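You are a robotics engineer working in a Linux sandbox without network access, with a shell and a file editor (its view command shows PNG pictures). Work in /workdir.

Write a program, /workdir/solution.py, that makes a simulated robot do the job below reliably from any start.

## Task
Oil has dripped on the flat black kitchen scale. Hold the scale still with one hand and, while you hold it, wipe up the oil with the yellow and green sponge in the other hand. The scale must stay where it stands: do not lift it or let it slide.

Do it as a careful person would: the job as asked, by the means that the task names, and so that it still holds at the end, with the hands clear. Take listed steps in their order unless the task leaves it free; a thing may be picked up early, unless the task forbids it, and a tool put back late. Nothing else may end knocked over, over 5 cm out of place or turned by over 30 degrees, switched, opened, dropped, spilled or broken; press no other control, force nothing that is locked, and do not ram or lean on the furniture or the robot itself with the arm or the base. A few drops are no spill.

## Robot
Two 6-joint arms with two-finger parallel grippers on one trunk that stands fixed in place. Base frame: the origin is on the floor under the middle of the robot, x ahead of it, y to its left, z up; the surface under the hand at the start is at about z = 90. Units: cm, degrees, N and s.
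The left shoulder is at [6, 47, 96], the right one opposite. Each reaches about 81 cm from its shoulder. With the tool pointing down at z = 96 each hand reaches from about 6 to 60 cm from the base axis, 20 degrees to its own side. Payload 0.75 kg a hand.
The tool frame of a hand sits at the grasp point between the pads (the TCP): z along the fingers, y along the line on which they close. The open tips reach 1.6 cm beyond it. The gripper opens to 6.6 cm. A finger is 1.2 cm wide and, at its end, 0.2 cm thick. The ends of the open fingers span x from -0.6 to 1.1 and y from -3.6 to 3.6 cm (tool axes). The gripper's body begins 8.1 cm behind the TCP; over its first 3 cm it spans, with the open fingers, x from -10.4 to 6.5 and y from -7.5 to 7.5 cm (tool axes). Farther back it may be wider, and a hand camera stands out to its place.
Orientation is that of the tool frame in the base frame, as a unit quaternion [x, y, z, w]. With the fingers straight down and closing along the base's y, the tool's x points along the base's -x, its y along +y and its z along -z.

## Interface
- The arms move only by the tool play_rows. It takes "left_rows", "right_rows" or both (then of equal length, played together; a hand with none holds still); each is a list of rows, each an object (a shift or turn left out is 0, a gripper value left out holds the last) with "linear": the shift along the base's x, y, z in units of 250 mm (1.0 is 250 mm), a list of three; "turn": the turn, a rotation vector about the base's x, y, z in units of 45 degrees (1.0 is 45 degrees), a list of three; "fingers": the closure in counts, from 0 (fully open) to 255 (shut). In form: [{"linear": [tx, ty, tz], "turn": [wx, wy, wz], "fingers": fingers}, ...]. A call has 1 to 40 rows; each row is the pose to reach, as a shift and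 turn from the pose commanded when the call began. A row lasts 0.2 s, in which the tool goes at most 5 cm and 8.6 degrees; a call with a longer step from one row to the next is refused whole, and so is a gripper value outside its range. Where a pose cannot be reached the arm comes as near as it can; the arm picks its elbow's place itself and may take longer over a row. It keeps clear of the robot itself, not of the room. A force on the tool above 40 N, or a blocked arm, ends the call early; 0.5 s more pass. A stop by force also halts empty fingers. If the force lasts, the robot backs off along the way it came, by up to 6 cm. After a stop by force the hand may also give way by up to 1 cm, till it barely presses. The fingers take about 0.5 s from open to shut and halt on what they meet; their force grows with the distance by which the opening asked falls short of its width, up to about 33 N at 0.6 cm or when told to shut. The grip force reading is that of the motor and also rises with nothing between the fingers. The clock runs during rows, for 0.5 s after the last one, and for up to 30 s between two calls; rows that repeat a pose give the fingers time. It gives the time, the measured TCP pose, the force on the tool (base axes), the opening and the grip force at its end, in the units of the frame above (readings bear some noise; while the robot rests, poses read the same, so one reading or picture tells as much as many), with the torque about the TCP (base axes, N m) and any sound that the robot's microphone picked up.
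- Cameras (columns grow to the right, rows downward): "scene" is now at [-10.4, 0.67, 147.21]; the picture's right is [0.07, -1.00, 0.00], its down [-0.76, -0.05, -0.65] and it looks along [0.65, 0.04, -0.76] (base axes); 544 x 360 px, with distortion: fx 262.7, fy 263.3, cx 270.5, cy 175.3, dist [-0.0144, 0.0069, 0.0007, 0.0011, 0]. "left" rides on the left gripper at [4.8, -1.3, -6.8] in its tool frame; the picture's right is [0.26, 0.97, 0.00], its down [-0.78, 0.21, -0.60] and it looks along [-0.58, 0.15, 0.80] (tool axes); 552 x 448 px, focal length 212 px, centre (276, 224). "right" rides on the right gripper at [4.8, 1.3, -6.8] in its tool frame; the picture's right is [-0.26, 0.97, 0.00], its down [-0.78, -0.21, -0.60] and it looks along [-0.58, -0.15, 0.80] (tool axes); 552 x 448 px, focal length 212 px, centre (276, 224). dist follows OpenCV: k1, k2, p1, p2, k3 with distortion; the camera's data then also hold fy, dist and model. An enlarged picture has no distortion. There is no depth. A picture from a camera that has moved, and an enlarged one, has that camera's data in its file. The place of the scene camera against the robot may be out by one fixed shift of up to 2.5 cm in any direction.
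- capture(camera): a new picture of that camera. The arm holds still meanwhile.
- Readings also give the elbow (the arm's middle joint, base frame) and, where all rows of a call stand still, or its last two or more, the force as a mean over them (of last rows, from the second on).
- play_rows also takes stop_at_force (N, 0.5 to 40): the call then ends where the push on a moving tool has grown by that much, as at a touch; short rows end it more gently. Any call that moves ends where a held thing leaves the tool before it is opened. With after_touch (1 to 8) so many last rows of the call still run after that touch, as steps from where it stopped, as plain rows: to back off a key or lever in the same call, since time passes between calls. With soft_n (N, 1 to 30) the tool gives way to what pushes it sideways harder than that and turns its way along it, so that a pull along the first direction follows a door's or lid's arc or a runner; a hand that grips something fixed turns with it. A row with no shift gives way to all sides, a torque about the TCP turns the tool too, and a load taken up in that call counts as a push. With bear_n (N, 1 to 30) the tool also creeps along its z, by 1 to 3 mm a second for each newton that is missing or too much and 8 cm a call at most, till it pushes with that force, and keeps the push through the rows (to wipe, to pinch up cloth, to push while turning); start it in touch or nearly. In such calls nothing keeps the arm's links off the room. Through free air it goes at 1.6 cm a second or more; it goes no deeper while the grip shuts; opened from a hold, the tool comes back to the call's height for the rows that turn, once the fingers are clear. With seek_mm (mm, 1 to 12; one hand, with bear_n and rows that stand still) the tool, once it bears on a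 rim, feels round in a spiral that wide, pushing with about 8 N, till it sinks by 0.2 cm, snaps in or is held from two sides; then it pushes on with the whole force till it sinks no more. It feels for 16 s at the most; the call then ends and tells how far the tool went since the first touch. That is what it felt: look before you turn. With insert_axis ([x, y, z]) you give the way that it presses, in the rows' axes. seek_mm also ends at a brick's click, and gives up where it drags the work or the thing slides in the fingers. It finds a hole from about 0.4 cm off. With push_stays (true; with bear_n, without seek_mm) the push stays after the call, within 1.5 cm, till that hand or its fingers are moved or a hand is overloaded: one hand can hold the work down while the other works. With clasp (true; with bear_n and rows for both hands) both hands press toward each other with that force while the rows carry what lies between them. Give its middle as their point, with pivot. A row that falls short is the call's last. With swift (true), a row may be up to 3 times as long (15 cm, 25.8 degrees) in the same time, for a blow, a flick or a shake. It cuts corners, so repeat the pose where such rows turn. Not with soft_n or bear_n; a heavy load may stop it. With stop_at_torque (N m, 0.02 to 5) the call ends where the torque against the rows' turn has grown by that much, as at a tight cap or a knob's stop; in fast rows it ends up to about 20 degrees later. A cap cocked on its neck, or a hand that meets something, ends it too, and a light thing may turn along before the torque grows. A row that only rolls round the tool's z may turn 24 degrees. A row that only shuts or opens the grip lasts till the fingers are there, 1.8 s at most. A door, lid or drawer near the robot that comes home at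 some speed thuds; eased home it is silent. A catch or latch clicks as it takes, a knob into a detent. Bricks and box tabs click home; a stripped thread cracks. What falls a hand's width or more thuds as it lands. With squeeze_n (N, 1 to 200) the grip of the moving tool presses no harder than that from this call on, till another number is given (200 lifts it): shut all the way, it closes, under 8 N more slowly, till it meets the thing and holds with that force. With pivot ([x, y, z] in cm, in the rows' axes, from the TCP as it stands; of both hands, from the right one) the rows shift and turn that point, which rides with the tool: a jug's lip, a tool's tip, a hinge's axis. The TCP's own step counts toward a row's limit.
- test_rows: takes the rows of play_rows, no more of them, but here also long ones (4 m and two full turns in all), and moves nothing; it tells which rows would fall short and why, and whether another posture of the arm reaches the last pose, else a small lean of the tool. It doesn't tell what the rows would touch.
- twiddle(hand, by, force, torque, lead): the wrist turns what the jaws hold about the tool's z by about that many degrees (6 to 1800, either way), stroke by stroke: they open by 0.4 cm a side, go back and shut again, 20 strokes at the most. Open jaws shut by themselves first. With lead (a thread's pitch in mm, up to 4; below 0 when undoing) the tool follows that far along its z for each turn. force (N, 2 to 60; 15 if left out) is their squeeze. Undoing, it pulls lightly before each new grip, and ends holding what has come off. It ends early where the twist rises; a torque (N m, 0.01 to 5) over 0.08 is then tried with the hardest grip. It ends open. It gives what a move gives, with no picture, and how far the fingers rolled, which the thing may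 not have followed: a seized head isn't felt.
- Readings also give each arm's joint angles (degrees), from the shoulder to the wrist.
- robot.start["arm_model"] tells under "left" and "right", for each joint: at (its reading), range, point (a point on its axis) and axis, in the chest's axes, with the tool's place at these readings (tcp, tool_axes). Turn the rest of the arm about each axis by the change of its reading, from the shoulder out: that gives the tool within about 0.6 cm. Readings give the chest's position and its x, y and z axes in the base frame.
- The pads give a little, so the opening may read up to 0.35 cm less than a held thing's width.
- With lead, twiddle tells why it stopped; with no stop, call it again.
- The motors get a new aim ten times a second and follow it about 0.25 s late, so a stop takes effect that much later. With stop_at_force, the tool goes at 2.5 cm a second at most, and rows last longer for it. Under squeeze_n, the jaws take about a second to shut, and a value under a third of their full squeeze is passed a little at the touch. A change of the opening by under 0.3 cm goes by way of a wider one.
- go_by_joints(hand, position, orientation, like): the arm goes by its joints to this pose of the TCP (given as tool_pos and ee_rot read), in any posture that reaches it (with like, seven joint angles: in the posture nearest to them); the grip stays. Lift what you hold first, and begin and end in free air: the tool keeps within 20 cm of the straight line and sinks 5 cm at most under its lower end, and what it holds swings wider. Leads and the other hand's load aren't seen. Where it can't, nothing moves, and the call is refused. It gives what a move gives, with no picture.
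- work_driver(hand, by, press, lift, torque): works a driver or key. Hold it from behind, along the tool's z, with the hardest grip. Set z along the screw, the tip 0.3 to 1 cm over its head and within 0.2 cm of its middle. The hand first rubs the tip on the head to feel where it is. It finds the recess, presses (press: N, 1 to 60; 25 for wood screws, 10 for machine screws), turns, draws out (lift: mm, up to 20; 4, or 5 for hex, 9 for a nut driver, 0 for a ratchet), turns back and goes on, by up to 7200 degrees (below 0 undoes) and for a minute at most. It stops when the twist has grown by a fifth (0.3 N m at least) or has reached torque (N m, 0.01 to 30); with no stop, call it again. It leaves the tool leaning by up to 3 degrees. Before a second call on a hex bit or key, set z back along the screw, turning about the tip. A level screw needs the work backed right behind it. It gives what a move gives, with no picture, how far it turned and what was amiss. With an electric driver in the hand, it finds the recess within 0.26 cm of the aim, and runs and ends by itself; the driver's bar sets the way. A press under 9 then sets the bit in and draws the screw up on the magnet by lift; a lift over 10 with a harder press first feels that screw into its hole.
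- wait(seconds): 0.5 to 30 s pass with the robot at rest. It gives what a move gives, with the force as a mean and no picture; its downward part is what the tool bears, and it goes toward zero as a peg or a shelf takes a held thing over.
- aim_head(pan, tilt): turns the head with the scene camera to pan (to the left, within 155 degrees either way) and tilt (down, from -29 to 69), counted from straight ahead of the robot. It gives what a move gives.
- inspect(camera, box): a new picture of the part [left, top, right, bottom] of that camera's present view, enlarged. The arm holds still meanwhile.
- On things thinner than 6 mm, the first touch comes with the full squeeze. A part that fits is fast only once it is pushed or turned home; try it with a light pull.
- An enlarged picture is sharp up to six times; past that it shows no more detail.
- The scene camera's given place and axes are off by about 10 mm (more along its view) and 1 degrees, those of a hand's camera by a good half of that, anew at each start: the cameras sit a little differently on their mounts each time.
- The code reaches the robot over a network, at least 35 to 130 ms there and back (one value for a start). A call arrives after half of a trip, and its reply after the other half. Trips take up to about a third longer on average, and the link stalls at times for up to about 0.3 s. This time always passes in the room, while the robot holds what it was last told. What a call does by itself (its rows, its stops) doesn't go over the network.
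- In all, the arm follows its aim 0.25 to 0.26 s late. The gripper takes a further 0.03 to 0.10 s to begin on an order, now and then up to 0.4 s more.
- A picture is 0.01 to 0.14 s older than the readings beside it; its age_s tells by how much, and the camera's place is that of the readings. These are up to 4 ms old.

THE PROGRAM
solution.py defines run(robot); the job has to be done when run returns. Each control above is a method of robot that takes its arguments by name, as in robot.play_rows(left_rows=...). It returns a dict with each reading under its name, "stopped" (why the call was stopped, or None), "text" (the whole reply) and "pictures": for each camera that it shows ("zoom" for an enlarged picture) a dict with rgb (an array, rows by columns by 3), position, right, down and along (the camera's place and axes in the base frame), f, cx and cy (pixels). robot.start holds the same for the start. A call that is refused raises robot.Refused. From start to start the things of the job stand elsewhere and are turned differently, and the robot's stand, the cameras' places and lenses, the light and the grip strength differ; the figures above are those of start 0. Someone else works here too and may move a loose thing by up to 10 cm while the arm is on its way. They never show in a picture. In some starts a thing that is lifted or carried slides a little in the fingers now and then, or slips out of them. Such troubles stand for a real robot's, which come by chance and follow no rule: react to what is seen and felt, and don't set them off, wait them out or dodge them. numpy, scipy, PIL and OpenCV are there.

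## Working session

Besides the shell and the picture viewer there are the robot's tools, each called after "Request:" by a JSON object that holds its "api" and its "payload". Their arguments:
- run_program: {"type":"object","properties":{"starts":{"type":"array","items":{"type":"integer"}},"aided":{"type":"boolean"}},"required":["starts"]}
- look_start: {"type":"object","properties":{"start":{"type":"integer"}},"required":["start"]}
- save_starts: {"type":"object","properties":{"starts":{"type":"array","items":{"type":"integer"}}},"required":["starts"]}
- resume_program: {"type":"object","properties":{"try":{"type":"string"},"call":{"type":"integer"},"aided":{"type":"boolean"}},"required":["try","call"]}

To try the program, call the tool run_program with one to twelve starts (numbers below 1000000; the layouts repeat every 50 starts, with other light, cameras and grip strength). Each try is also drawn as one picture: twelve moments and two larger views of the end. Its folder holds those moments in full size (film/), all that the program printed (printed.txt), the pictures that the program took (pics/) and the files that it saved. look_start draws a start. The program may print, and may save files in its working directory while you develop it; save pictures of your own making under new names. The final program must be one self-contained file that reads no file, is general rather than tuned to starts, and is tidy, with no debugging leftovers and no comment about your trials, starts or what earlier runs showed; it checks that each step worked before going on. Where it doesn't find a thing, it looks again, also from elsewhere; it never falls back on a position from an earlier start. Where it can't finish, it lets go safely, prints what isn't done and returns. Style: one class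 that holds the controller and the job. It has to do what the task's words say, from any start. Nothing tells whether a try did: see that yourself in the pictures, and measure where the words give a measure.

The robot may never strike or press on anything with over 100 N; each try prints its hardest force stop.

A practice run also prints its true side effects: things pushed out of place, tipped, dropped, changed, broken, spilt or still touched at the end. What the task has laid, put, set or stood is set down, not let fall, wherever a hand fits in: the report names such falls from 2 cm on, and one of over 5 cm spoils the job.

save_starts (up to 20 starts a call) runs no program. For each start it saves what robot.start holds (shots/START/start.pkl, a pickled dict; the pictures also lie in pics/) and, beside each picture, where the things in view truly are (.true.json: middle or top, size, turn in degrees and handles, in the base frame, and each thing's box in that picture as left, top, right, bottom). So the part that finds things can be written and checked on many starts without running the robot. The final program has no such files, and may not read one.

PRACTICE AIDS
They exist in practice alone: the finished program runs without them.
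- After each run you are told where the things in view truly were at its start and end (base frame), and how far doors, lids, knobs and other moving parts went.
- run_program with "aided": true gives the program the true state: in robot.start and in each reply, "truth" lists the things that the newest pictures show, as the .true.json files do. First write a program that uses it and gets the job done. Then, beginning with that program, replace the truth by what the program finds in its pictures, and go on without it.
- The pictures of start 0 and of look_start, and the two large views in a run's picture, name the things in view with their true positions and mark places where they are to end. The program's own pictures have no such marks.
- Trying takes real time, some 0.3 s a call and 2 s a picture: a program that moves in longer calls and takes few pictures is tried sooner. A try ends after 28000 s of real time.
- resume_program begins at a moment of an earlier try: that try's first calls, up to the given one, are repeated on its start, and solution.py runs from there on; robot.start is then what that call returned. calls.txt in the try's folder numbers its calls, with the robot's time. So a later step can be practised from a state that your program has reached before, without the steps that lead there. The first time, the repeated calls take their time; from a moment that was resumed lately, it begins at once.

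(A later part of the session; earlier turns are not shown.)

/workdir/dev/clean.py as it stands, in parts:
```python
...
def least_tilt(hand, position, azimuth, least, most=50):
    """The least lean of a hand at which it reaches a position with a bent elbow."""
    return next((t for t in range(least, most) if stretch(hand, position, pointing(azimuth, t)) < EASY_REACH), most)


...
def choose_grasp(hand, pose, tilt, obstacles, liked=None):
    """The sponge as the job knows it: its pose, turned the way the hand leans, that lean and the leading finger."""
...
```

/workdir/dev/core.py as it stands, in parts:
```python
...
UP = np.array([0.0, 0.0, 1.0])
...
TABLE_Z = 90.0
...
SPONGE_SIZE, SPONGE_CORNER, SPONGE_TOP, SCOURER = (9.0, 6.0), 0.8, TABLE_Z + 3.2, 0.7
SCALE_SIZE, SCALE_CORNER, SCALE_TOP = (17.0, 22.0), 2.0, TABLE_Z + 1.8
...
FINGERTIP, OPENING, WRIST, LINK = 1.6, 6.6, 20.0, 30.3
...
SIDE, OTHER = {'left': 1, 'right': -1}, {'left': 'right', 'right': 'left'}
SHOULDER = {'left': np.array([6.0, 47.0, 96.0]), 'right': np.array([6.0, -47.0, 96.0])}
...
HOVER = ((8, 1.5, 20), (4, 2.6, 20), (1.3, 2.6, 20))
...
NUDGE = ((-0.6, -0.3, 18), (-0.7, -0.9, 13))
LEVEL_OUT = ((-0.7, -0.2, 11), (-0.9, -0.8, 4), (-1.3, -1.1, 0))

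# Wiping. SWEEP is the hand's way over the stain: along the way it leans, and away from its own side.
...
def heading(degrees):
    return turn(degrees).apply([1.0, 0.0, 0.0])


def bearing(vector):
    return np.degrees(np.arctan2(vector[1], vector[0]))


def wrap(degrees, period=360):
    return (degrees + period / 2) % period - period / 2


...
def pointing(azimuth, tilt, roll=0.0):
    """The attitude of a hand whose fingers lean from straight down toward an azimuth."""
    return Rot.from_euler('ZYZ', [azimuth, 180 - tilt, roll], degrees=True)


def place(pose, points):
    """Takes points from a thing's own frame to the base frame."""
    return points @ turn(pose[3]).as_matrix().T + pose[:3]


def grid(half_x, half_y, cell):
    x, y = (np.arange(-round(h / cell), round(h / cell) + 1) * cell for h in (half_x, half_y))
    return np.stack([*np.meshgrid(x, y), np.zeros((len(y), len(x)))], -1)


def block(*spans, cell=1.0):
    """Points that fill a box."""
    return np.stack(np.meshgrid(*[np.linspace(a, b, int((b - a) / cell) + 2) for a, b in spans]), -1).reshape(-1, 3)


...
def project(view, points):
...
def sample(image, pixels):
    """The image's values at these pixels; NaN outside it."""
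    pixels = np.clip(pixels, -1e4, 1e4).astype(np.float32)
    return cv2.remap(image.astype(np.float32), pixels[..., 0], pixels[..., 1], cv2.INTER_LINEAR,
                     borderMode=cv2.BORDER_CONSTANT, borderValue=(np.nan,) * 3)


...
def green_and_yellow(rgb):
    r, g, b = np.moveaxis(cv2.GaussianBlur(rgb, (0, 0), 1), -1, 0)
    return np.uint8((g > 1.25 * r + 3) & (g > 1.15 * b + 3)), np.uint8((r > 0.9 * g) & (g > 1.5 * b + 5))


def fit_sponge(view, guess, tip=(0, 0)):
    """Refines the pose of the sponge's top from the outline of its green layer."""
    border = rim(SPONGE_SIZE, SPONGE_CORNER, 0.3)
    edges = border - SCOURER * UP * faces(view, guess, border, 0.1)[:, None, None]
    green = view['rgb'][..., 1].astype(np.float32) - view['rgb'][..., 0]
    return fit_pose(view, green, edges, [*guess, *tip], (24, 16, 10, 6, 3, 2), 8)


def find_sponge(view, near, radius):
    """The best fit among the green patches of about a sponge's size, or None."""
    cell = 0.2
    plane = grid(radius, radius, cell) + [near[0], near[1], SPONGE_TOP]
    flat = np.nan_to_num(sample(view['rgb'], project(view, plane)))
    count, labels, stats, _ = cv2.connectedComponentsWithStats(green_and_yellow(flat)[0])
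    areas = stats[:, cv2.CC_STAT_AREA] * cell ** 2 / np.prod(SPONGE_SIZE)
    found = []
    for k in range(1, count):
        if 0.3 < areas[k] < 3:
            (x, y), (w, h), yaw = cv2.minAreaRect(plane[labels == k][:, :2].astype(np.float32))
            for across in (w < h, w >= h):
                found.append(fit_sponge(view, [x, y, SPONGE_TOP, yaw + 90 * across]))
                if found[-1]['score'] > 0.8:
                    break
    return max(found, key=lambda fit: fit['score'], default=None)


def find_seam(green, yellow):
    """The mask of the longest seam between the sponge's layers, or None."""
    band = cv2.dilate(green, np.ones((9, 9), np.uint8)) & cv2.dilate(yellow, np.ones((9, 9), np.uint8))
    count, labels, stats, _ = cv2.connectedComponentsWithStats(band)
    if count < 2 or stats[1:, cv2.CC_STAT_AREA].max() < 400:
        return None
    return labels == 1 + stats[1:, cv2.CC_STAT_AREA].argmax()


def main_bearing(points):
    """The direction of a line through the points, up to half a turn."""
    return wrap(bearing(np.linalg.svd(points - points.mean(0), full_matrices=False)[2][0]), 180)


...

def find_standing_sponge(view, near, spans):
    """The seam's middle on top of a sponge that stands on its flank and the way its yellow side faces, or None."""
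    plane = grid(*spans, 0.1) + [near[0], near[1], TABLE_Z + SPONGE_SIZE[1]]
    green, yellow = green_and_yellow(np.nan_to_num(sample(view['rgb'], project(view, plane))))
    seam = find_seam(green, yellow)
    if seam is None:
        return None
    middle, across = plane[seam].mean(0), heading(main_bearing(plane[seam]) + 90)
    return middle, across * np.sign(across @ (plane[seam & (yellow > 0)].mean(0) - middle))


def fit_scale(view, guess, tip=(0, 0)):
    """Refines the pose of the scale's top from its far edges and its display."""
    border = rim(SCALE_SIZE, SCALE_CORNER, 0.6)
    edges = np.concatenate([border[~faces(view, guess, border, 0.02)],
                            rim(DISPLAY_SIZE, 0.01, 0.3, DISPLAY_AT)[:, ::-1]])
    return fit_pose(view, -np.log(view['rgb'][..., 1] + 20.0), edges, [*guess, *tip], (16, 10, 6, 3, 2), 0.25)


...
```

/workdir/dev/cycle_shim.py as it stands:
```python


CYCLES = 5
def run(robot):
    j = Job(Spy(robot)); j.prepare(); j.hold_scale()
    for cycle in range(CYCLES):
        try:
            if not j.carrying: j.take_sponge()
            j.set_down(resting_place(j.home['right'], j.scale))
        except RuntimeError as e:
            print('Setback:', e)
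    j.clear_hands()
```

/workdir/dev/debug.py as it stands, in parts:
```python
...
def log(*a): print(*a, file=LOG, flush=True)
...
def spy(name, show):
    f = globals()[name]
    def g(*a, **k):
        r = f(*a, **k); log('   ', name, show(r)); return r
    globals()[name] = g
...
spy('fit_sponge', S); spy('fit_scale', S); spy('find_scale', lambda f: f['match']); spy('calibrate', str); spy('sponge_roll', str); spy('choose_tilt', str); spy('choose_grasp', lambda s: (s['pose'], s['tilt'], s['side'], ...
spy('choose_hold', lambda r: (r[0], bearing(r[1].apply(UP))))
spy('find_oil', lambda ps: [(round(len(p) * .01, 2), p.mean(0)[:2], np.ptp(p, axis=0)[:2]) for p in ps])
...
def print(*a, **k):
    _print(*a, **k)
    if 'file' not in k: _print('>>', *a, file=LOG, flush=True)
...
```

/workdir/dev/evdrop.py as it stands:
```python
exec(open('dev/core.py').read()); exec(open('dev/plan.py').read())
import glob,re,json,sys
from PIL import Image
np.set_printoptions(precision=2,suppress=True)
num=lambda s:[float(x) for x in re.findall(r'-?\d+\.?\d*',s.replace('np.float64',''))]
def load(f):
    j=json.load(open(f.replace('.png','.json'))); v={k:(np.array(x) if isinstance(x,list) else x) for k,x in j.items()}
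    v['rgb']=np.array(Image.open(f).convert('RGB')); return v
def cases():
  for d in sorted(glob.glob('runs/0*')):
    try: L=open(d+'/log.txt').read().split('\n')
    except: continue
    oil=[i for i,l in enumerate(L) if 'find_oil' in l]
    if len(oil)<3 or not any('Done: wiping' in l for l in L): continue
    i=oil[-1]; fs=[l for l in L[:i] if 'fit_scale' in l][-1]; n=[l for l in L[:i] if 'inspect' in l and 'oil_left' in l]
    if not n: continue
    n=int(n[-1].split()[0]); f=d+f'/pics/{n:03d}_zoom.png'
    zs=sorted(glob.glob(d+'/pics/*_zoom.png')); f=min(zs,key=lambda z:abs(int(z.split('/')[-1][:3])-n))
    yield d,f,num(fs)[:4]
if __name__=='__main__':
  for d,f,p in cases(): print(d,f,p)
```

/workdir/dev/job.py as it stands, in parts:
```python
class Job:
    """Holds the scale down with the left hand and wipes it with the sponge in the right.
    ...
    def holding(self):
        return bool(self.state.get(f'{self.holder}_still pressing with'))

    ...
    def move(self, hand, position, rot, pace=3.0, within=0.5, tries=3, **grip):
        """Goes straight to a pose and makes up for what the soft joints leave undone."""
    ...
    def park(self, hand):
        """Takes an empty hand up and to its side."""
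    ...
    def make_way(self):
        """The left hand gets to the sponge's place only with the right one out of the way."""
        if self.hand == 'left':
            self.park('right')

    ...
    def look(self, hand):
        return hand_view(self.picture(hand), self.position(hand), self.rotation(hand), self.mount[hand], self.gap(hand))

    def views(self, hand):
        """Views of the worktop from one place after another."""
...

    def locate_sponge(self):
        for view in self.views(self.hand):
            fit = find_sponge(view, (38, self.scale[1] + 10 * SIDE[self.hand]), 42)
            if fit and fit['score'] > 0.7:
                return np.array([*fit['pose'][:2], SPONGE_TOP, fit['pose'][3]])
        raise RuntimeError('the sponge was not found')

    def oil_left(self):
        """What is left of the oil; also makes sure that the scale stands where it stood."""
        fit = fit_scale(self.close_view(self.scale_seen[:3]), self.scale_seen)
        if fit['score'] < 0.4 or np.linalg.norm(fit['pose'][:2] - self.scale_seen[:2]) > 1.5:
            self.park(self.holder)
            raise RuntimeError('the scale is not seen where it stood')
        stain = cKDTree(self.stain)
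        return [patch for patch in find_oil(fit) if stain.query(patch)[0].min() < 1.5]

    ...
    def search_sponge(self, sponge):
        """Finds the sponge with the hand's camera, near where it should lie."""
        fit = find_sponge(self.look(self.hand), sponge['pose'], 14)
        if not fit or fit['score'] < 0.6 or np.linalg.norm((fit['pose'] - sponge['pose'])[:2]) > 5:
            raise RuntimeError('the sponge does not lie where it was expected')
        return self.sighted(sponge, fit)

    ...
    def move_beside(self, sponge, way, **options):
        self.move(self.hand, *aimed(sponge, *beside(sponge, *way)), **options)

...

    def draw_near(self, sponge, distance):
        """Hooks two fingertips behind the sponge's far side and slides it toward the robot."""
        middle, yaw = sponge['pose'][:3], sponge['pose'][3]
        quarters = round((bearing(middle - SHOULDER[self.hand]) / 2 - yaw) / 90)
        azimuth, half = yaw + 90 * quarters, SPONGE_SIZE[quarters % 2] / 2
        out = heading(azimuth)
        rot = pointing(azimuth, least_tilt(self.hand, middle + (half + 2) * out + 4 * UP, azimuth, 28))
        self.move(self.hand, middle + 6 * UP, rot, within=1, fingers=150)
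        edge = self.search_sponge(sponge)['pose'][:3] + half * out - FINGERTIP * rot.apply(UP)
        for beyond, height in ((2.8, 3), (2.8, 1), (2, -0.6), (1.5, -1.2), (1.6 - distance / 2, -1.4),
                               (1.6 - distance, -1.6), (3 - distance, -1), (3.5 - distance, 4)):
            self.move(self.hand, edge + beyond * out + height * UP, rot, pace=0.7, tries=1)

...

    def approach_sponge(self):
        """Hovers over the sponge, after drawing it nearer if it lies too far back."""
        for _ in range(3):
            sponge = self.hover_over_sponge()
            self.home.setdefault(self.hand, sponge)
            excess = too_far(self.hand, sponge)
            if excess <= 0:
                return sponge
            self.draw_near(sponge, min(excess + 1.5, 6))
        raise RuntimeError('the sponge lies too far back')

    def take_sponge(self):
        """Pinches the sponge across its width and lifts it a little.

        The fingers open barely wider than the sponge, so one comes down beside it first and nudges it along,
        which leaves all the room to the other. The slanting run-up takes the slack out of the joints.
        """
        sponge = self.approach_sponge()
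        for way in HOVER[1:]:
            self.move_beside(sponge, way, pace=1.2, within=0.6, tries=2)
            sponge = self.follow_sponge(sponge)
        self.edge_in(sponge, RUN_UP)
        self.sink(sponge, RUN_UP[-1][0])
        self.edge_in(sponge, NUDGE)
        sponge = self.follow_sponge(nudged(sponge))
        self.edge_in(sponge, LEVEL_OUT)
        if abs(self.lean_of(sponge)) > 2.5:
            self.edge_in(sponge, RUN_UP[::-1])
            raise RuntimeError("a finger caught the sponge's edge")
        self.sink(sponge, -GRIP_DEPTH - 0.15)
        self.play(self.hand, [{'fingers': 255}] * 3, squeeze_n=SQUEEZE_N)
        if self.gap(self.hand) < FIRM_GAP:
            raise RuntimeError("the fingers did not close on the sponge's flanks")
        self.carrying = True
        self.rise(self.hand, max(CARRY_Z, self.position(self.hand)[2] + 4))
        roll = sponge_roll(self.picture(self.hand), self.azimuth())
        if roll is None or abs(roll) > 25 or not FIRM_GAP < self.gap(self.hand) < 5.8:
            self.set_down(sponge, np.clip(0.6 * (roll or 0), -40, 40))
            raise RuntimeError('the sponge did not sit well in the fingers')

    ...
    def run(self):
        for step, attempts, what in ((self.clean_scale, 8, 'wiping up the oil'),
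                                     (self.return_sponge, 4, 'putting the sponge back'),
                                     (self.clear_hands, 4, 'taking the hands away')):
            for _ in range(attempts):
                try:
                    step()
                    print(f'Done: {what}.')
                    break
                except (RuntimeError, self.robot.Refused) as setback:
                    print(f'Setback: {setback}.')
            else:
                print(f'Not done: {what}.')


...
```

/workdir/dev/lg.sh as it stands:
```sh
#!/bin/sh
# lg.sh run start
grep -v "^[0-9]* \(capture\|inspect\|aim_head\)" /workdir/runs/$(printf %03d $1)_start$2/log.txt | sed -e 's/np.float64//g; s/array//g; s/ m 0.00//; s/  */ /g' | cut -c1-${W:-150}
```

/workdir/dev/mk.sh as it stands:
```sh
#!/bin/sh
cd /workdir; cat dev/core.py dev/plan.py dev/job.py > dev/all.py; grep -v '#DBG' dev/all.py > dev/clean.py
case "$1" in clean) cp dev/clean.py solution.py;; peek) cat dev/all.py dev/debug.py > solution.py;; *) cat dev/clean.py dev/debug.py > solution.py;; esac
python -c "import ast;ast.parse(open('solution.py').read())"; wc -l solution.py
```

View /workdir/dev/t.png

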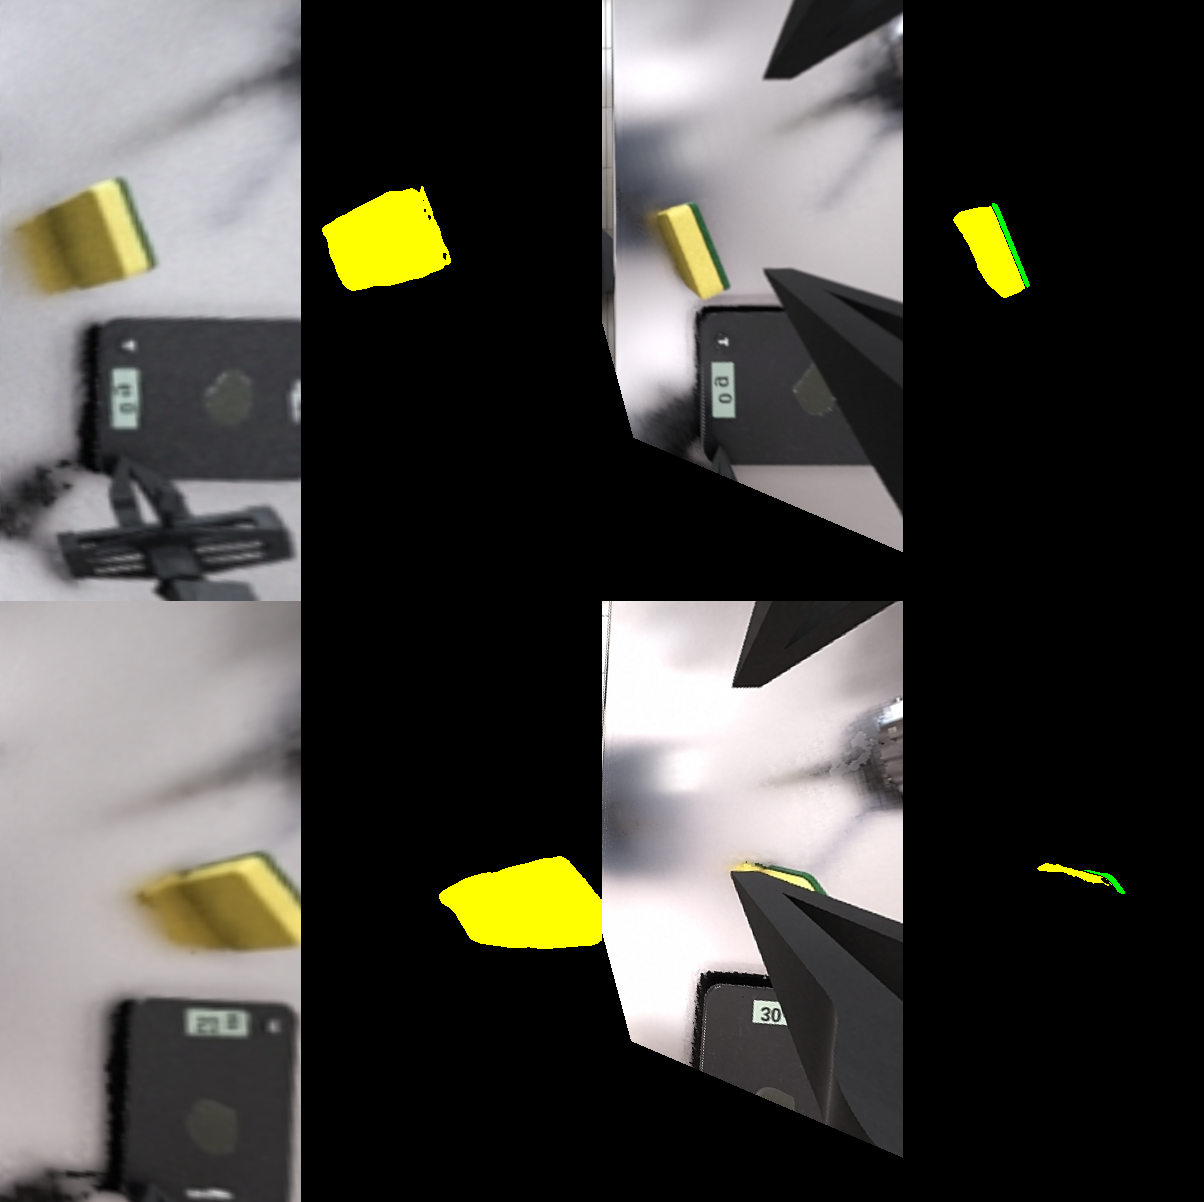

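```bash
cd /workdir && python - <<'E'
p='/workdir/dev/core.py'; s=open(p).read()
a=s.index('def find_seam(green, yellow):'); b=s.index('def main_bearing')
s=s[:a]+'''def largest_patch(mask, least):
    """The largest connected part of a mask; None if it has fewer cells than the least."""
    count, labels, stats, _ = cv2.connectedComponentsWithStats(mask)
    areas = stats[1:, cv2.CC_STAT_AREA]
    return labels == 1 + areas.argmax() if count > 1 and areas.max() >= least else None


def find_seam(green, yellow):
    """The mask of the longest seam between the sponge's layers, or None."""
    kernel = np.ones((9, 9), np.uint8)
    return largest_patch(cv2.dilate(green, kernel) & cv2.dilate(yellow, kernel), 400)


'''+s[b:]
a=s.index('def find_standing_sponge'); b=s.index('def fit_scale(view')
s=s[:a]+'''def find_colours(view, near, spans):
    """Where on the worktop a large patch of the sponge's colours is seen, or None."""
    plane = grid(*spans, 0.2) + [near[0], near[1], TABLE_Z]
    green, yellow = colours_on(view, plane)
    patch = largest_patch(green | yellow, 1000)
    return None if patch is None else plane[patch].mean(0)


def find_standing_sponge(view, near):
    """The seam's middle on top of a sponge that stands on its flank and the way its yellow side faces, or None."""
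    plane = grid(12, 12, 0.1) + [near[0], near[1], TABLE_Z + SPONGE_SIZE[1]]
    green, yellow = colours_on(view, plane)
    seam = find_seam(green, yellow)
    if seam is None:
        return None
    middle, across = plane[seam].mean(0), heading(main_bearing(plane[seam]) + 90)
    return middle, across * np.sign(across @ (plane[seam & (yellow > 0)].mean(0) - middle))


'''+s[b:]
old='''def fit_sponge(view, guess, tip=(0, 0)):'''
s=s.replace(old,'''def colours_on(view, plane):
    return green_and_yellow(np.nan_to_num(sample(view['rgb'], project(view, plane))))


'''+old)
old='''    flat = np.nan_to_num(sample(view['rgb'], project(view, plane)))
    count, labels, stats, _ = cv2.connectedComponentsWithStats(green_and_yellow(flat)[0])
'''
assert old in s
s=s.replace(old,'''    count, labels, stats, _ = cv2.connectedComponentsWithStats(colours_on(view, plane)[0])
''')
old="LEVEL_OUT = ((-0.7, -0.2, 11), (-0.9, -0.8, 4), (-1.3, -1.1, 0))\n"
assert old in s
open(p,'w').write(s)

p='/workdir/dev/job.py'; s=open(p).read()
old=s[s.index('    def locate_sponge(self):'):s.index('    def oil_left(self):')]
s=s.replace(old,'''    def sponge_area(self):
        return 38, self.scale[1] + 10 * SIDE[self.hand]

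    def locate_sponge(self):
        """The sponge's pose; None if it is not seen lying flat."""
        for view in self.views(self.hand):
            fit = find_sponge(view, self.sponge_area(), 42)
            if fit and fit['score'] > 0.7:
                return np.array([*fit['pose'][:2], SPONGE_TOP, fit['pose'][3]])
        return None

''')
old=s[s.index('    def draw_near(self'):s.index('    def approach_sponge(self):')]
s=s.replace(old,'''    def rake(self, point, way, rot, path):
        """Takes both fingertips along a path, given as distances along a way and heights from a point."""
        for along, height in path:
            position = point + along * way + height * UP - FINGERTIP * rot.apply(UP)
            self.move(self.hand, position, rot, pace=0.7, tries=1)

    def draw_near(self, sponge, distance):
        """Hooks two fingertips behind the sponge's far side and slides it toward the robot."""
        middle, yaw = sponge['pose'][:3], sponge['pose'][3]
        quarters = round((bearing(middle - SHOULDER[self.hand]) / 2 - yaw) / 90)
        azimuth, half = yaw + 90 * quarters, SPONGE_SIZE[quarters % 2] / 2
        out = heading(azimuth)
        rot = pointing(azimuth, least_tilt(self.hand, middle + (half + 2) * out + 4 * UP, azimuth, 28))
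        self.move(self.hand, middle + 6 * UP, rot, within=1, fingers=150)
        self.rake(self.search_sponge(sponge)['pose'][:3] + half * out, out, rot,
                  ((2.8, 3), (2.8, 1), (2, -0.6), (1.5, -1.2), (1.6 - distance / 2, -1.4), (1.6 - distance, -1.6),
                   (3 - distance, -1), (3.5 - distance, 4)))

    def right_sponge(self):
        """Pushes a sponge that stands on its flank over, so that it lies green side up again."""
        near = find_colours(self.scene, self.sponge_area(), (16, 42))
        if near is None:
            raise RuntimeError('the sponge was not found')
        radial = bearing(near - SHOULDER[self.hand])
        self.move(self.hand, near + 16 * UP, pointing(radial, 0), within=1.5)
        standing = find_standing_sponge(self.look(self.hand), near)
        if standing is None:
            raise RuntimeError('the sponge was not found')
        middle, way = standing
        azimuth = radial + wrap(bearing(way) - radial, 180)
        rot = pointing(azimuth, least_tilt(self.hand, middle + 4 * heading(azimuth), azimuth, 28))
        self.move(self.hand, middle + 7 * UP, rot, within=1, fingers=150)
        self.rake(middle, way, rot, ((-4.5, 3), (-4.5, -1), (0, -1.2), (4, -1), (4, 3)))
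        self.park(self.hand)

    def hover_over_sponge(self):
        """Finds the sponge from afar, brings the open hand over it and looks again."""
        self.make_way()
        self.park(self.hand)
        pose = self.locate_sponge()
        if pose is None:
            self.right_sponge()
            raise RuntimeError('the sponge did not lie flat')
        scale = place(self.scale, block(*[(-side / 2, side / 2) for side in SCALE_SIZE], (0, 0)))
        obstacles = cKDTree(np.concatenate([scale, self.holder_body]) if self.holding() else scale)
        sponge = choose_grasp(self.hand, pose, self.tilt, obstacles, self.held_azimuth)
        self.move_beside(sponge, HOVER[0], within=1.5)
        return self.search_sponge(sponge)

''')
s=s.replace('right_sponge','topple_sponge')
s=s.replace("abs(roll) > 25","abs(roll) > 32").replace("(self.return_sponge, 4,","(self.return_sponge, 6,")
open(p,'w').write(s)
p='/workdir/dev/debug.py'; s=open(p).read()
s=s.replace("spy('choose_hold'","spy('find_colours', str); spy('find_standing_sponge', str); spy('choose_hold'")
open(p,'w').write(s)
E
cat > dev/evstand.py <<'E'
exec(open('dev/evdrop.py').read().split("def cases")[0])
for d in ('runs/047_start103','runs/048_start103','runs/048_start113'):
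    T=[l for l in open(d+'/log.txt') if 'T sponge' in l][-1].strip(); print(d,T)
    for f in sorted(glob.glob(d+'/pics/*_scene.png'))[-3:]:
        print('  ',f[-14:],find_colours(load(f),(38,-5),(16,42)))
E
python dev/evstand.py; dev/mk.sh; grep -n "force on the tool passed\|rise<park" runs/048_start113/log.txt runs/048_start103/log.txt runs/047_start103/log.txt | cut -c1-110 | head -20
```

```text
runs/047_start103 T sponge [31.0, -16.7, 93.3] top 96.5 yaw 71
   /172_scene.png [ 35.72 -17.91  90.  ]
   /174_scene.png [ 35.78 -18.06  90.  ]
   /176_scene.png [ 35.56 -17.81  90.  ]
runs/048_start103 T sponge [30.6, -16.4, 93.3] top 96.5 yaw 69
   /106_scene.png [ 35.23 -17.64  90.  ]
   /108_scene.png [ 35.33 -17.77  90.  ]
   /110_scene.png [ 35.18 -17.49  90.  ]
runs/048_start113 T sponge [45.6, -10.5, 93.3] top 96.5 yaw 50
   /108_scene.png [ 48.8  -10.57  90.  ]
   /110_scene.png [ 48.8  -10.59  90.  ]
   /112_scene.png [ 48.82 -10.58  90.  ]
1078 solution.py
runs/048_start113/log.txt:94:52 62.9 move<rise<park r [ 44.32  -9.67 102.37] st 56.4 F [-17.2, -17.9, -9.3] ga
runs/048_start113/log.txt:155:85 108.3 sink<let_go<set_down r [ 46.45 -10.97  94.3 ] st 52.9 F [-4.4, -3.4, 1.
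runs/048_start113/log.txt:157:>> Setback: the right hand was stopped: stopped in row 4 (right hand): the force
runs/048_start113/log.txt:158:86 110.3 move<rise<park r [ 46.79 -10.88 100.76] st 55.7 F [-9.6, -5.3, -8.4] ga
runs/048_start113/log.txt:160:87 111.3 move<rise<park r [ 46.54 -10.85 101.68] st 55.7 F [20.8, 11.8, 1.6] gap
runs/048_start113/log.txt:173:99 126.6 move<rise<park l [ 36.98  19.01 100.49] st 35.3 F [2.0, -0.5, -10.3] ga
runs/048_start113/log.txt:174:100 127.8 move<rise<park l [ 36.78  19.1  102.24] st 35.6 F [1.6, -1.0, -10.1] g
runs/048_start103/log.txt:93:52 62.1 move<rise<park r [ 30.31 -14.22 101.85] st 47.6 F [0.7, 1.0, -8.4] gap 6.
runs/048_start103/log.txt:151:84 105.9 sink<let_go<set_down r [ 32.1  -15.57  93.43] st 43.5 F [-4.8, -2.5, 2.
runs/048_start103/log.txt:153:>> Setback: the right hand was stopped: stopped in row 3 (right hand): the force
runs/048_start103/log.txt:154:85 107.9 move<rise<park r [ 32.37 -15.47 100.74] st 47.0 F [-0.6, 1.4, -9.0] gap
runs/048_start103/log.txt:156:86 109.0 move<rise<park r [ 32.16 -15.61 101.98] st 47.0 F [4.5, 3.8, -6.4] gap 
runs/048_start103/log.txt:168:97 123.0 move<rise<park l [ 34.22   7.46 100.51] st 41.1 F [-0.4, 0.1, -9.8] gap
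runs/048_start103/log.txt:169:98 124.0 move<rise<park l [ 34.25   7.36 102.01] st 41.6 F [-0.2, -1.8, -9.7] ga
runs/047_start103/log.txt:89:48 62.4 sink<let_go<set_down r [ 32.49 -15.62  93.41] st 43.9 F [-2.0, -2.0, 3.0]
runs/047_start103/log.txt:91:>> Setback: the right hand was stopped: stopped in row 3 (right hand): the force 
runs/047_start103/log.txt:92:49 64.5 move<rise<park r [ 32.69 -15.42 100.74] st 47.2 F [0.5, 0.1, -8.4] gap 6.
runs/047_start103/log.txt:94:50 65.5 move<rise<park r [ 32.38 -15.62 101.98] st 47.4 F [1.1, 1.5, -9.3] gap 6.
runs/047_start103/log.txt:96:52 70.3 move<rise<park l [ 34.37   7.61 100.53] st 41.0 F [-0.8, -0.5, -9.9] gap 
runs/047_start103/log.txt:97:53 71.4 move<rise<park l [ 34.38   7.58 101.89] st 41.4 F [1.1, -0.2, -6.9] gap 0
```

```bash
cd /workdir && python - <<'E'
p='/workdir/dev/core.py'; s=open(p).read()
s=s.replace("plane = grid(*spans, 0.2) + [near[0], near[1], TABLE_Z]","plane = grid(*spans, 0.2) + [near[0], near[1], SPONGE_TOP]")
s=s.replace('"""Where on the worktop a large patch of the sponge\'s colours is seen, or None."""','"""About where a large patch of the sponge\'s colours is seen, or None."""')
open(p,'w').write(s)
p='/workdir/dev/job.py'; s=open(p).read()
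s=s.replace("near + 16 * UP, pointing(radial, 0)","near - 2 * heading(radial) + 13 * UP, pointing(radial, 0)")
open(p,'w').write(s)
E
python dev/evstand.py; dev/mk.sh
```

```text
runs/047_start103 T sponge [31.0, -16.7, 93.3] top 96.5 yaw 71
   /172_scene.png [ 33.17 -16.97  93.2 ]
   /174_scene.png [ 33.11 -17.29  93.2 ]
   /176_scene.png [ 33.07 -16.68  93.2 ]
runs/048_start103 T sponge [30.6, -16.4, 93.3] top 96.5 yaw 69
   /106_scene.png [ 32.73 -16.71  93.2 ]
   /108_scene.png [ 32.69 -17.    93.2 ]
   /110_scene.png [ 32.73 -16.38  93.2 ]
runs/048_start113 T sponge [45.6, -10.5, 93.3] top 96.5 yaw 50
   /108_scene.png [ 47.25 -10.02  93.2 ]
   /110_scene.png [ 47.24 -10.19  93.2 ]
   /112_scene.png [47.23 -9.91 93.2 ]
1078 solution.py
```

Request:
{"api": "resume_program", "payload": {"try": "047_start103", "call": 50, "aided": true}}

```text
start 103: the program ran to its end; ended at 216 s after 101 calls; force stops 1, the hardest at 53 N; side effects: none; picture: runs/050_start103/film.png
truly, at the start (base frame, cm): sponge middle [30.5, -15.8, 91.6]; kitchen scale middle [43.0, 0.0, 90.9], turned -90.0 degrees; kitchen scale tare button middle [34.4, -5.5, 91.9], slid to -0.0 (shut 0.0, open 0.2); cordless stick blender middle [67.5, -43.5, 108.5], turned -90.0 degrees; saucepan of soap batter middle [68.5, -36.4, 96.3], turned -90.0 degrees; jug of lye solution middle [64.0, 25.0, 97.2], turned 110.0 degrees
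truly, at the end (base frame, cm): sponge middle [28.7, -14.6, 91.6]; kitchen scale middle [43.2, -0.1, 90.9], turned -90.0 degrees; splash goggles middle [56.6, 44.1, 91.9], turned -87.0 degrees; cordless stick blender middle [67.5, -43.5, 108.5], turned -90.0 degrees; jug of lye solution middle [64.0, 25.0, 97.2], turned 110.0 degrees; kitchen scale tare button middle [34.6, -5.7, 91.9], slid to -0.0 (shut 0.0, open 0.2); lid middle [68.0, 49.0, 113.3], turned -70.0 degrees; saucepan of soap batter middle [68.5, -36.4, 96.3], turned -90.0 degrees; bottle of olive oil middle [68.0, 49.0, 101.9], turned -70.0 degrees
truly, parts that move: kitchen scale tare button slides from 0 (shut) to 2 (open) mm: -0 at the start, -0 to -0 on the way, -0 at the end
Setback: the sponge did not lie flat.
Done: wiping up the oil.
Done: putting the sponge back.
Done: taking the hands away.
```

Request:
{"api": "resume_program", "payload": {"try": "048_start113", "call": 87, "aided": true}}

```text
start 113: the program ran to its end; ended at 261 s after 100 calls; force stops 1, the hardest at 43 N; side effects: none; picture: runs/051_start113/film.png
truly, at the start (base frame, cm): sponge middle [46.7, -8.6, 91.6]; kitchen scale middle [43.9, 10.1, 90.9], turned 2.0 degrees; probe thermometer middle [58.0, -87.1, 90.9], turned -90.0 degrees; jug of lye solution middle [64.0, 35.0, 97.2], turned 110.0 degrees; spatula with a wooden handle middle [73.5, -68.5, 90.6], turned -178.0 degrees
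truly, at the end (base frame, cm): sponge middle [41.6, -8.9, 91.6]; kitchen scale middle [44.1, 9.9, 90.9], turned 2.0 degrees; splash goggles middle [56.6, 54.1, 91.9], turned -87.0 degrees; jug of lye solution middle [64.0, 35.0, 97.2], turned 110.0 degrees; cordless stick blender middle [67.5, -33.5, 108.5], turned -90.0 degrees; kitchen scale tare button middle [49.9, 1.4, 91.9], slid to -0.0 (shut 0.0, open 0.2); saucepan of soap batter middle [68.5, -26.4, 96.3], turned -90.0 degrees
truly, parts that move: kitchen scale tare button slides from 0 (shut) to 2 (open) mm: -0 at the start, -0 to -0 on the way, -0 at the end
Setback: the sponge did not lie flat.
Done: wiping up the oil.
Done: putting the sponge back.
Done: taking the hands away.
```

```bash
cd /workdir && for r in "50 103" "51 113"; do W=130 dev/lg.sh $r | grep -A26 "find_colours"; echo; done; python dev/sm.py 50; python dev/sm.py 51
```

```text
 find_colours [ 33.07 -16.67 93.2 ]
29 102.9 move<topple_sponge<hover_over_sponge r [ 31.11 -19.01 105.93] st 48.0 F [-10.2, -9.9, -5.9] gap 6.55 0.0 H ['stops so far
 find_standing_sponge (([ 31.92, -15.69, 96. ]), ([-0.93, 0.36, 0. ]))
31 106.2 move<topple_sponge<hover_over_sponge r [ 32.16 -15.44 103.18] st 46.3 F [-5.7, -13.9, -5.1] gap 2.71 0.1 H ['stops so far
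32 108.5 move<rake<topple_sponge r [ 35.25 -16.82 101.02] st 45.2 F [0.2, 1.8, 6.2] gap 2.71 0.1 H ['stops so far: 1, the hardest 
33 110.7 move<rake<topple_sponge r [ 35.62 -17.06 96.24] st 43.1 F [0.3, 2.2, 7.3] gap 2.71 0.1 H ['stops so far: 1, the hardest a
34 112.9 move<rake<topple_sponge r [ 31.54 -15.45 95.51] st 42.6 F [6.7, 11.4, 2.1] gap 2.71 0.0 H ['stops so far: 1, the hardest 
 T sponge [29.7, -16.2, 93.1] top 96.6 yaw 72
35 115.2 move<rake<topple_sponge r [ 27.34 -14.09 95.86] st 42.5 F [5.0, 10.2, -4.2] gap 2.71 0.0 H ['stops so far: 1, the hardest
 T sponge [26.5, -15.1, 91.6] top 93.2 yaw 71
36 117.4 move<rake<topple_sponge r [ 27.19 -14.06 99.91] st 44.1 F [1.0, 0.6, -8.6] gap 2.71 0.0 H ['stops so far: 1, the hardest 
37 118.8 park<topple_sponge<hover_over_sponge r [ 27.19 -14.05 99.99] st 44.1 F [2.5, 4.5, -6.3] gap 6.6 0.0 H ['stops so far: 1, 
38 120.1 move<rise<park r [ 27.28 -13.85 101.9 ] st 45.3 F [0.6, 1.3, -8.7] gap 6.6 0.1 H ['stops so far: 1, the hardest at 53 N']
39 122.9 move<park<topple_sponge r [ 28.17 -39.82 111.21] st 42.3 F [-2.2, 0.0, -9.0] gap 6.6 0.1 H ['stops so far: 1, the hardest
>> Setback: the sponge did not lie flat.
 fit_sponge [ 27.77 -15.05 95.9 70.13] tip [-0. -0.] sc 1.00 seen 1.00
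 choose_grasp (([ 27.77, -15.05, 93.2 , 70.13]), 32, 1, 14)
42 128.1 move<move_beside<hover_over_sponge r [ 24.08 -19.37 104.73] st 32.6 F [-0.9, -0.4, 6.9] gap 6.6 0.1 H ['stops so far: 1, 
 fit_sponge [ 25.5 -14.6 94.29 69.73] tip [-1.48 -0.11] sc 1.00 seen 1.00
44 130.1 move<move_beside<take_sponge r [ 21.88 -16.18 101.01] st 31.3 F [0.7, -1.2, 7.1] gap 6.6 0.0 H ['stops so far: 1, the har
 fit_sponge [ 25.38 -14.59 93.69 69.67] tip [-2.33 -0.23] sc 0.99 seen 1.00
46 132.0 move<move_beside<take_sponge r [ 22.07 -14.71 97.76] st 30.3 F [0.2, 0.1, 7.6] gap 6.6 0.1 H ['stops so far: 1, the harde
 fit_sponge [ 25.47 -14.63 93.59 69.58] tip [-2.58 -0.8 ] sc 0.99 seen 1.00
48 134.3 move<move_beside<edge_in r [ 22.73 -14.78 96.38] st 29.6 F [-2.4, -0.1, 6.8] gap 6.6 0.1 H ['stops so far: 1, the hardest
49 136.1 move<move_beside<edge_in r [ 23.95 -15.33 95.71] st 29.1 F [-2.8, 1.4, 7.5] gap 6.6 0.0 H ['stops so far: 1, the hardest 
50 137.8 move<move_beside<edge_in r [ 24.89 -16.02 95.3 ] st 29.0 F [-4.8, -3.5, 2.4] gap 6.6 0.1 H ['stops so far: 1, the hardest
 T sponge [26.6, -15.1, 91.6] top 93.2 yaw 71

 find_colours [47.24 -9.9 93.2 ]
31 151.5 move<topple_sponge<hover_over_sponge r [ 43.36 -13.36 105.94] st 58.4 F [-12.2, -10.8, -5.2] gap 6.55 0.0 H ['stops so fa
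 find_standing_sponge (([46.11, -9.87, 96. ]), ([-0.8, 0.6, 0. ]))
33 155.6 move<topple_sponge<hover_over_sponge r [ 45.46 -10.41 102.62] st 58.5 F [0.5, -0.4, 2.5] gap 2.68 0.1 H ['stops so far: 1
34 157.9 move<rake<topple_sponge r [ 48.98 -12.08 100.65] st 58.2 F [4.0, 6.4, 7.2] gap 2.68 0.1 H ['stops so far: 1, the hardest 
35 160.1 move<rake<topple_sponge r [ 49.08 -12.12 95.91] st 56.8 F [9.1, 10.7, 5.3] gap 2.68 0.1 H ['stops so far: 1, the hardest 
 T sponge [45.7, -10.5, 93.3] top 96.5 yaw 50
36 162.3 move<rake<topple_sponge r [45.73 -9.34 95.86] st 56.8 F [7.9, 9.7, 1.8] gap 2.68 0.1 H ['stops so far: 1, the hardest at 
 T sponge [42.0, -7.5, 91.6] top 93.2 yaw 50
37 164.3 move<rake<topple_sponge r [42.17 -7.26 95.67] st 56.7 F [5.0, 6.2, -1.7] gap 2.68 0.0 H ['stops so far: 1, the hardest at
38 166.5 move<rake<topple_sponge r [ 42.32 -6.98 101.71] st 58.5 F [-15.2, -27.1, -10.5] gap 2.68 0.2 H ['stops so far: 1, the har
39 168.0 park<topple_sponge<hover_over_sponge r [ 42.35 -6.93 101.7 ] st 58.5 F [1.2, 1.7, 4.4] gap 6.58 0.0 H ['stops so far: 1, 
40 171.4 move<park<topple_sponge r [ 28.54 -39.81 110.3 ] st 41.7 F [11.7, 3.8, 5.2] gap 6.58 0.0 H ['stops so far: 1, the hardest
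>> Setback: the sponge did not lie flat.
 fit_sponge [43.33 -6.78 95.51 50.51] tip [-0. 0.] sc 1.00 seen 1.00
 choose_grasp (([43.33, -6.78, 93.2 , 50.51]), 40, 1, 3)
43 176.1 move<move_beside<hover_over_sponge r [ 36.89 -10.84 103.53] st 41.5 F [-7.1, -12.2, -2.4] gap 6.58 0.0 H ['stops so far: 
 fit_sponge [40.83 -7.51 94.61 51.4 ] tip [-0.28 -1.09] sc 1.00 seen 1.00
45 177.7 move<move_beside<take_sponge r [ 36.35 -8.52 101.31] st 41.8 F [-6.7, -13.2, -1.0] gap 6.58 0.1 H ['stops so far: 1, the 
 fit_sponge [40.95 -7.46 94.27 51.35] tip [-0.91 -0.79] sc 0.99 seen 1.00
47 179.5 move<move_beside<take_sponge r [37.53 -6.62 98.27] st 42.2 F [-8.5, -12.1, 0.5] gap 6.58 0.0 H ['stops so far: 1, the har
 fit_sponge [41.05 -7.45 94.14 50.77] tip [-0.85 -0.63] sc 0.99 seen 1.00
49 181.7 move<move_beside<edge_in r [38.64 -6.88 97.66] st 41.8 F [-1.5, 3.0, 6.6] gap 6.58 0.1 H ['stops so far: 1, the hardest a
50 183.9 move<move_beside<edge_in r [39.09 -7.8 96.22] st 41.3 F [0.3, 2.6, 5.3] gap 6.58 0.0 H ['stops so far: 1, the hardest at 
51 185.7 move<move_beside<edge_in r [40.16 -8.61 95.92] st 41.3 F [0.9, 5.0, 5.2] gap 6.58 0.1 H ['stops so far: 1, the hardest at
 T sponge [42.2, -7.5, 91.6] top 93.2 yaw 50
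52 187.1 move<move_beside<edge_in r [40.76 -9.05 95.35] st 41.1 F [3.2, 6.5, 3.3] gap 6.58 0.1 H ['stops so far: 1, the hardest at

103: oil[19.56] oil[19.55] !!the sponge did not lie flat.
   G t32 tw14 y71 nudged sc0.99 dz0.3 dyaw-0 roll 2.81 gap 4.26 c95.4 y71 oil[19.85] oil[] g4.26 oil[] g4.24 | rel c94.1 t97.8 ->91.6,93.2 y66 sc1.00 dz-0.3 sc1.00 dz-0.2 sc1.00 dz-0.1
113: oil[21.42] oil[21.48] !!the sponge did not lie flat.
   G t40 tw3 y50 nudged sc0.97 dz0.1 dyaw4 roll -0.2 gap 4.42 c95.0 y58 oil[21.54] oil[] g4.42 oil[] g4.42 | rel c94.2 t97.9 ->91.6,93.2 y50 sc0.99 dz-0.1 sc0.99 dz-0.0 sc1.00 dz0.2
```

View /workdir/runs/051_start113/film.png

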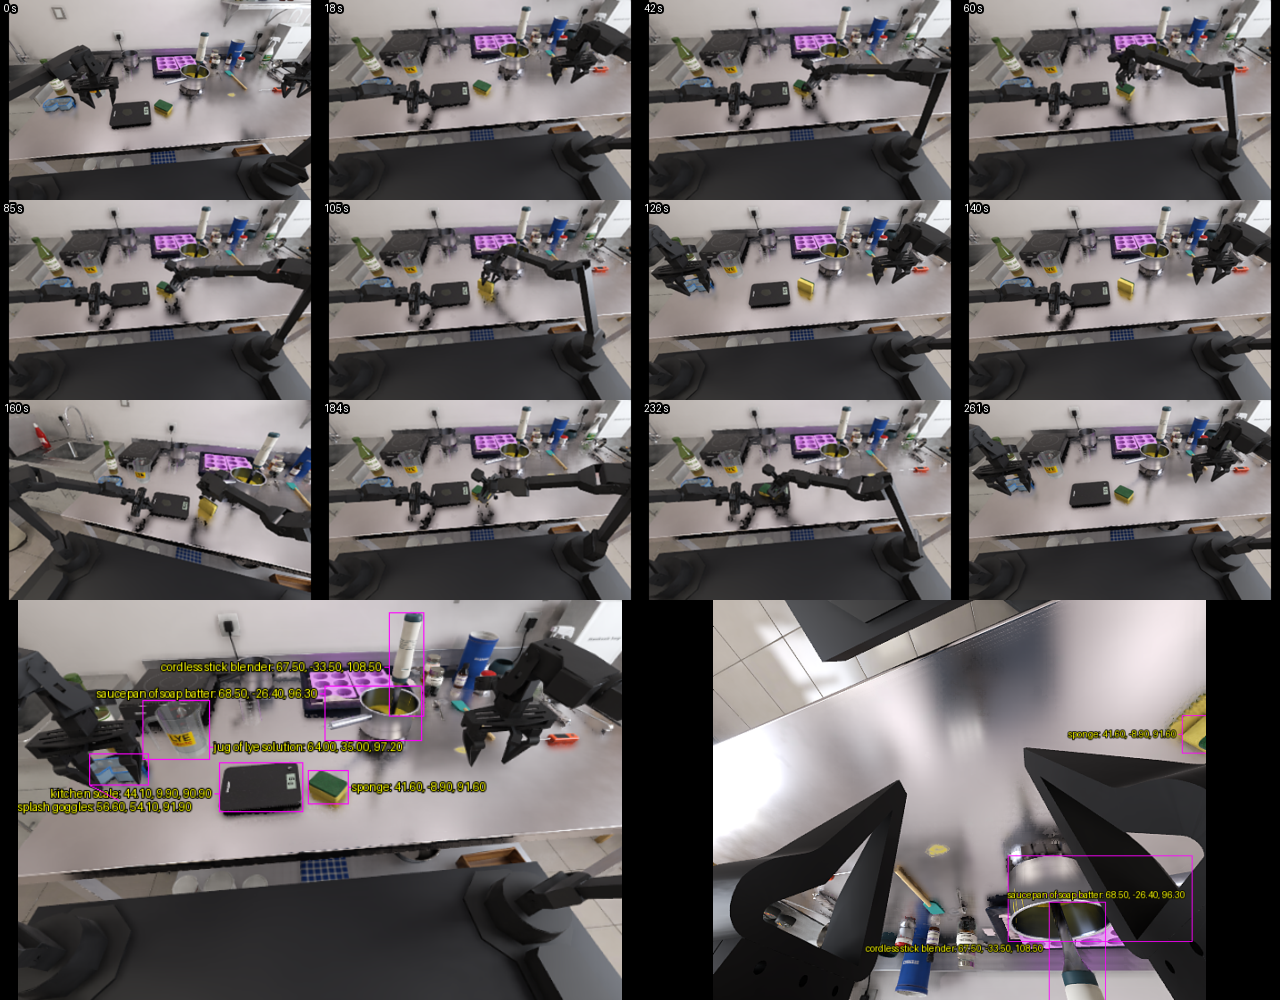

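```bash
cd /workdir && python - <<'E'
p='/workdir/dev/job.py'; s=open(p).read()
old='''(4, -1), (4, 3)))
        self.park(self.hand)
'''
assert old in s; s=s.replace(old,'''(4, -1), (4, 3)))
''')
open(p,'w').write(s)
E
dev/mk.sh && cat dev/cycle_shim.py >> solution.py && cat >> solution.py <<'E'
LEVEL_OUT = ((-0.7, 0.1, 11), (-0.9, -0.1, 3), (-1.2, -0.25, 0))
CYCLES = 6
_lean2 = Job.lean_of
seen = []
def lean_of(self, sponge):
    r = _lean2(self, sponge)
    if abs(r) > 2.5:
        seen.append(r)
        if len(seen) == 3: log('   LEAN ignored'); return 0
    return r
Job.lean_of = lean_of
E
```

```text
1077 solution.py
```

Request:
{"api": "run_program", "payload": {"starts": [103,113,37], "aided": true}}

```text
start 103: the program ran to its end; ended at 220 s after 150 calls; force stops 0; side effects: none; picture: runs/052_start103/film.png
truly, at the start (base frame, cm): sponge middle [30.5, -15.8, 91.6]; kitchen scale middle [43.0, 0.0, 90.9], turned -90.0 degrees; kitchen scale tare button middle [34.4, -5.5, 91.9], slid to -0.0 (shut 0.0, open 0.2); cordless stick blender middle [67.5, -43.5, 108.5], turned -90.0 degrees; saucepan of soap batter middle [68.5, -36.4, 96.3], turned -90.0 degrees; jug of lye solution middle [64.0, 25.0, 97.2], turned 110.0 degrees
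truly, at the end (base frame, cm): sponge middle [23.3, -12.0, 91.6]; kitchen scale middle [43.1, -0.1, 90.9], turned -90.0 degrees; splash goggles middle [56.6, 44.1, 91.9], turned -87.0 degrees; cordless stick blender middle [67.5, -43.5, 108.5], turned -90.0 degrees; jug of lye solution middle [64.0, 25.0, 97.2], turned 110.0 degrees; kitchen scale tare button middle [34.5, -5.6, 91.9], slid to -0.0 (shut 0.0, open 0.2); lid middle [68.0, 49.0, 113.3], turned -70.0 degrees; bottle of olive oil middle [68.0, 49.0, 101.9], turned -70.0 degrees; saucepan of soap batter middle [68.5, -36.4, 96.3], turned -90.0 degrees
truly, parts that move: kitchen scale tare button slides from 0 (shut) to 2 (open) mm: -0 at the start, -0 to -0 on the way, -0 at the end
Setback: a finger caught the sponge's edge
Setback: the fingers did not close on the sponge's flanks
Setback: the sponge did not lie flat
Setback: a finger caught the sponge's edge
Setback: the fingers did not close on the sponge's flanks
Setback: the sponge did not lie flat

start 113: the program ran to its end; ended at 178 s after 125 calls; force stops 0; side effects: none; picture: runs/052_start113/film.png
truly, at the start (base frame, cm): sponge middle [46.7, -8.6, 91.6]; kitchen scale middle [43.9, 10.1, 90.9], turned 2.0 degrees; probe thermometer middle [58.0, -87.1, 90.9], turned -90.0 degrees; jug of lye solution middle [64.0, 35.0, 97.2], turned 110.0 degrees; spatula with a wooden handle middle [73.5, -68.5, 90.6], turned -178.0 degrees
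truly, at the end (base frame, cm): sponge middle [42.2, -5.5, 92.5]; kitchen scale middle [44.0, 10.0, 90.9], turned 2.0 degrees; jug of lye solution middle [64.0, 35.0, 97.2], turned 110.0 degrees; splash goggles middle [56.6, 54.1, 91.9], turned -87.0 degrees; cordless stick blender middle [67.5, -33.5, 108.5], turned -90.0 degrees; kitchen scale tare button middle [49.8, 1.6, 91.9], slid to -0.0 (shut 0.0, open 0.2); saucepan of soap batter middle [68.5, -26.5, 96.3], turned -90.0 degrees
truly, parts that move: kitchen scale tare button slides from 0 (shut) to 2 (open) mm: -0 at the start, -0 to -0 on the way, -0 at the end
Setback: a finger caught the sponge's edge
Setback: a finger caught the sponge's edge
Setback: the fingers did not close on the sponge's flanks
Setback: the sponge did not lie flat
Setback: the sponge has moved or tipped
Setback: the sponge does not lie where it was expected

start 37: the program ran to its end; ended at 258 s after 222 calls; force stops 0; side effects: none; picture: runs/052_start37/film.png
truly, at the start (base frame, cm): sponge middle [40.6, -19.5, 91.6]; kitchen scale middle [41.3, 5.6, 90.9], turned 18.0 degrees; kitchen scale tare button middle [49.2, -0.9, 91.9], slid to -0.0 (shut 0.0, open 0.2); jug of lye solution middle [64.0, 30.0, 97.2], turned 110.0 degrees
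truly, at the end (base frame, cm): sponge middle [39.8, -19.1, 91.6]; kitchen scale middle [41.3, 5.5, 90.9], turned 17.0 degrees; splash goggles middle [56.6, 49.1, 91.9], turned -87.0 degrees; cordless stick blender middle [67.5, -38.5, 108.5], turned -90.0 degrees; jug of lye solution middle [64.0, 30.0, 97.2], turned 110.0 degrees; kitchen scale tare button middle [49.1, -1.1, 91.9], slid to -0.0 (shut 0.0, open 0.2); saucepan of soap batter middle [68.5, -31.4, 96.3], turned -90.0 degrees
truly, parts that move: kitchen scale tare button slides from 0 (shut) to 2 (open) mm: -0 at the start, -0 to -0 on the way, -0 at the end; induction plate heat dial turns from 210 (shut) to 0 (open) degrees: 210 at the start, 210 to 210 on the way, 210 at the end
Setback: a finger caught the sponge's edge
Setback: a finger caught the sponge's edge
```

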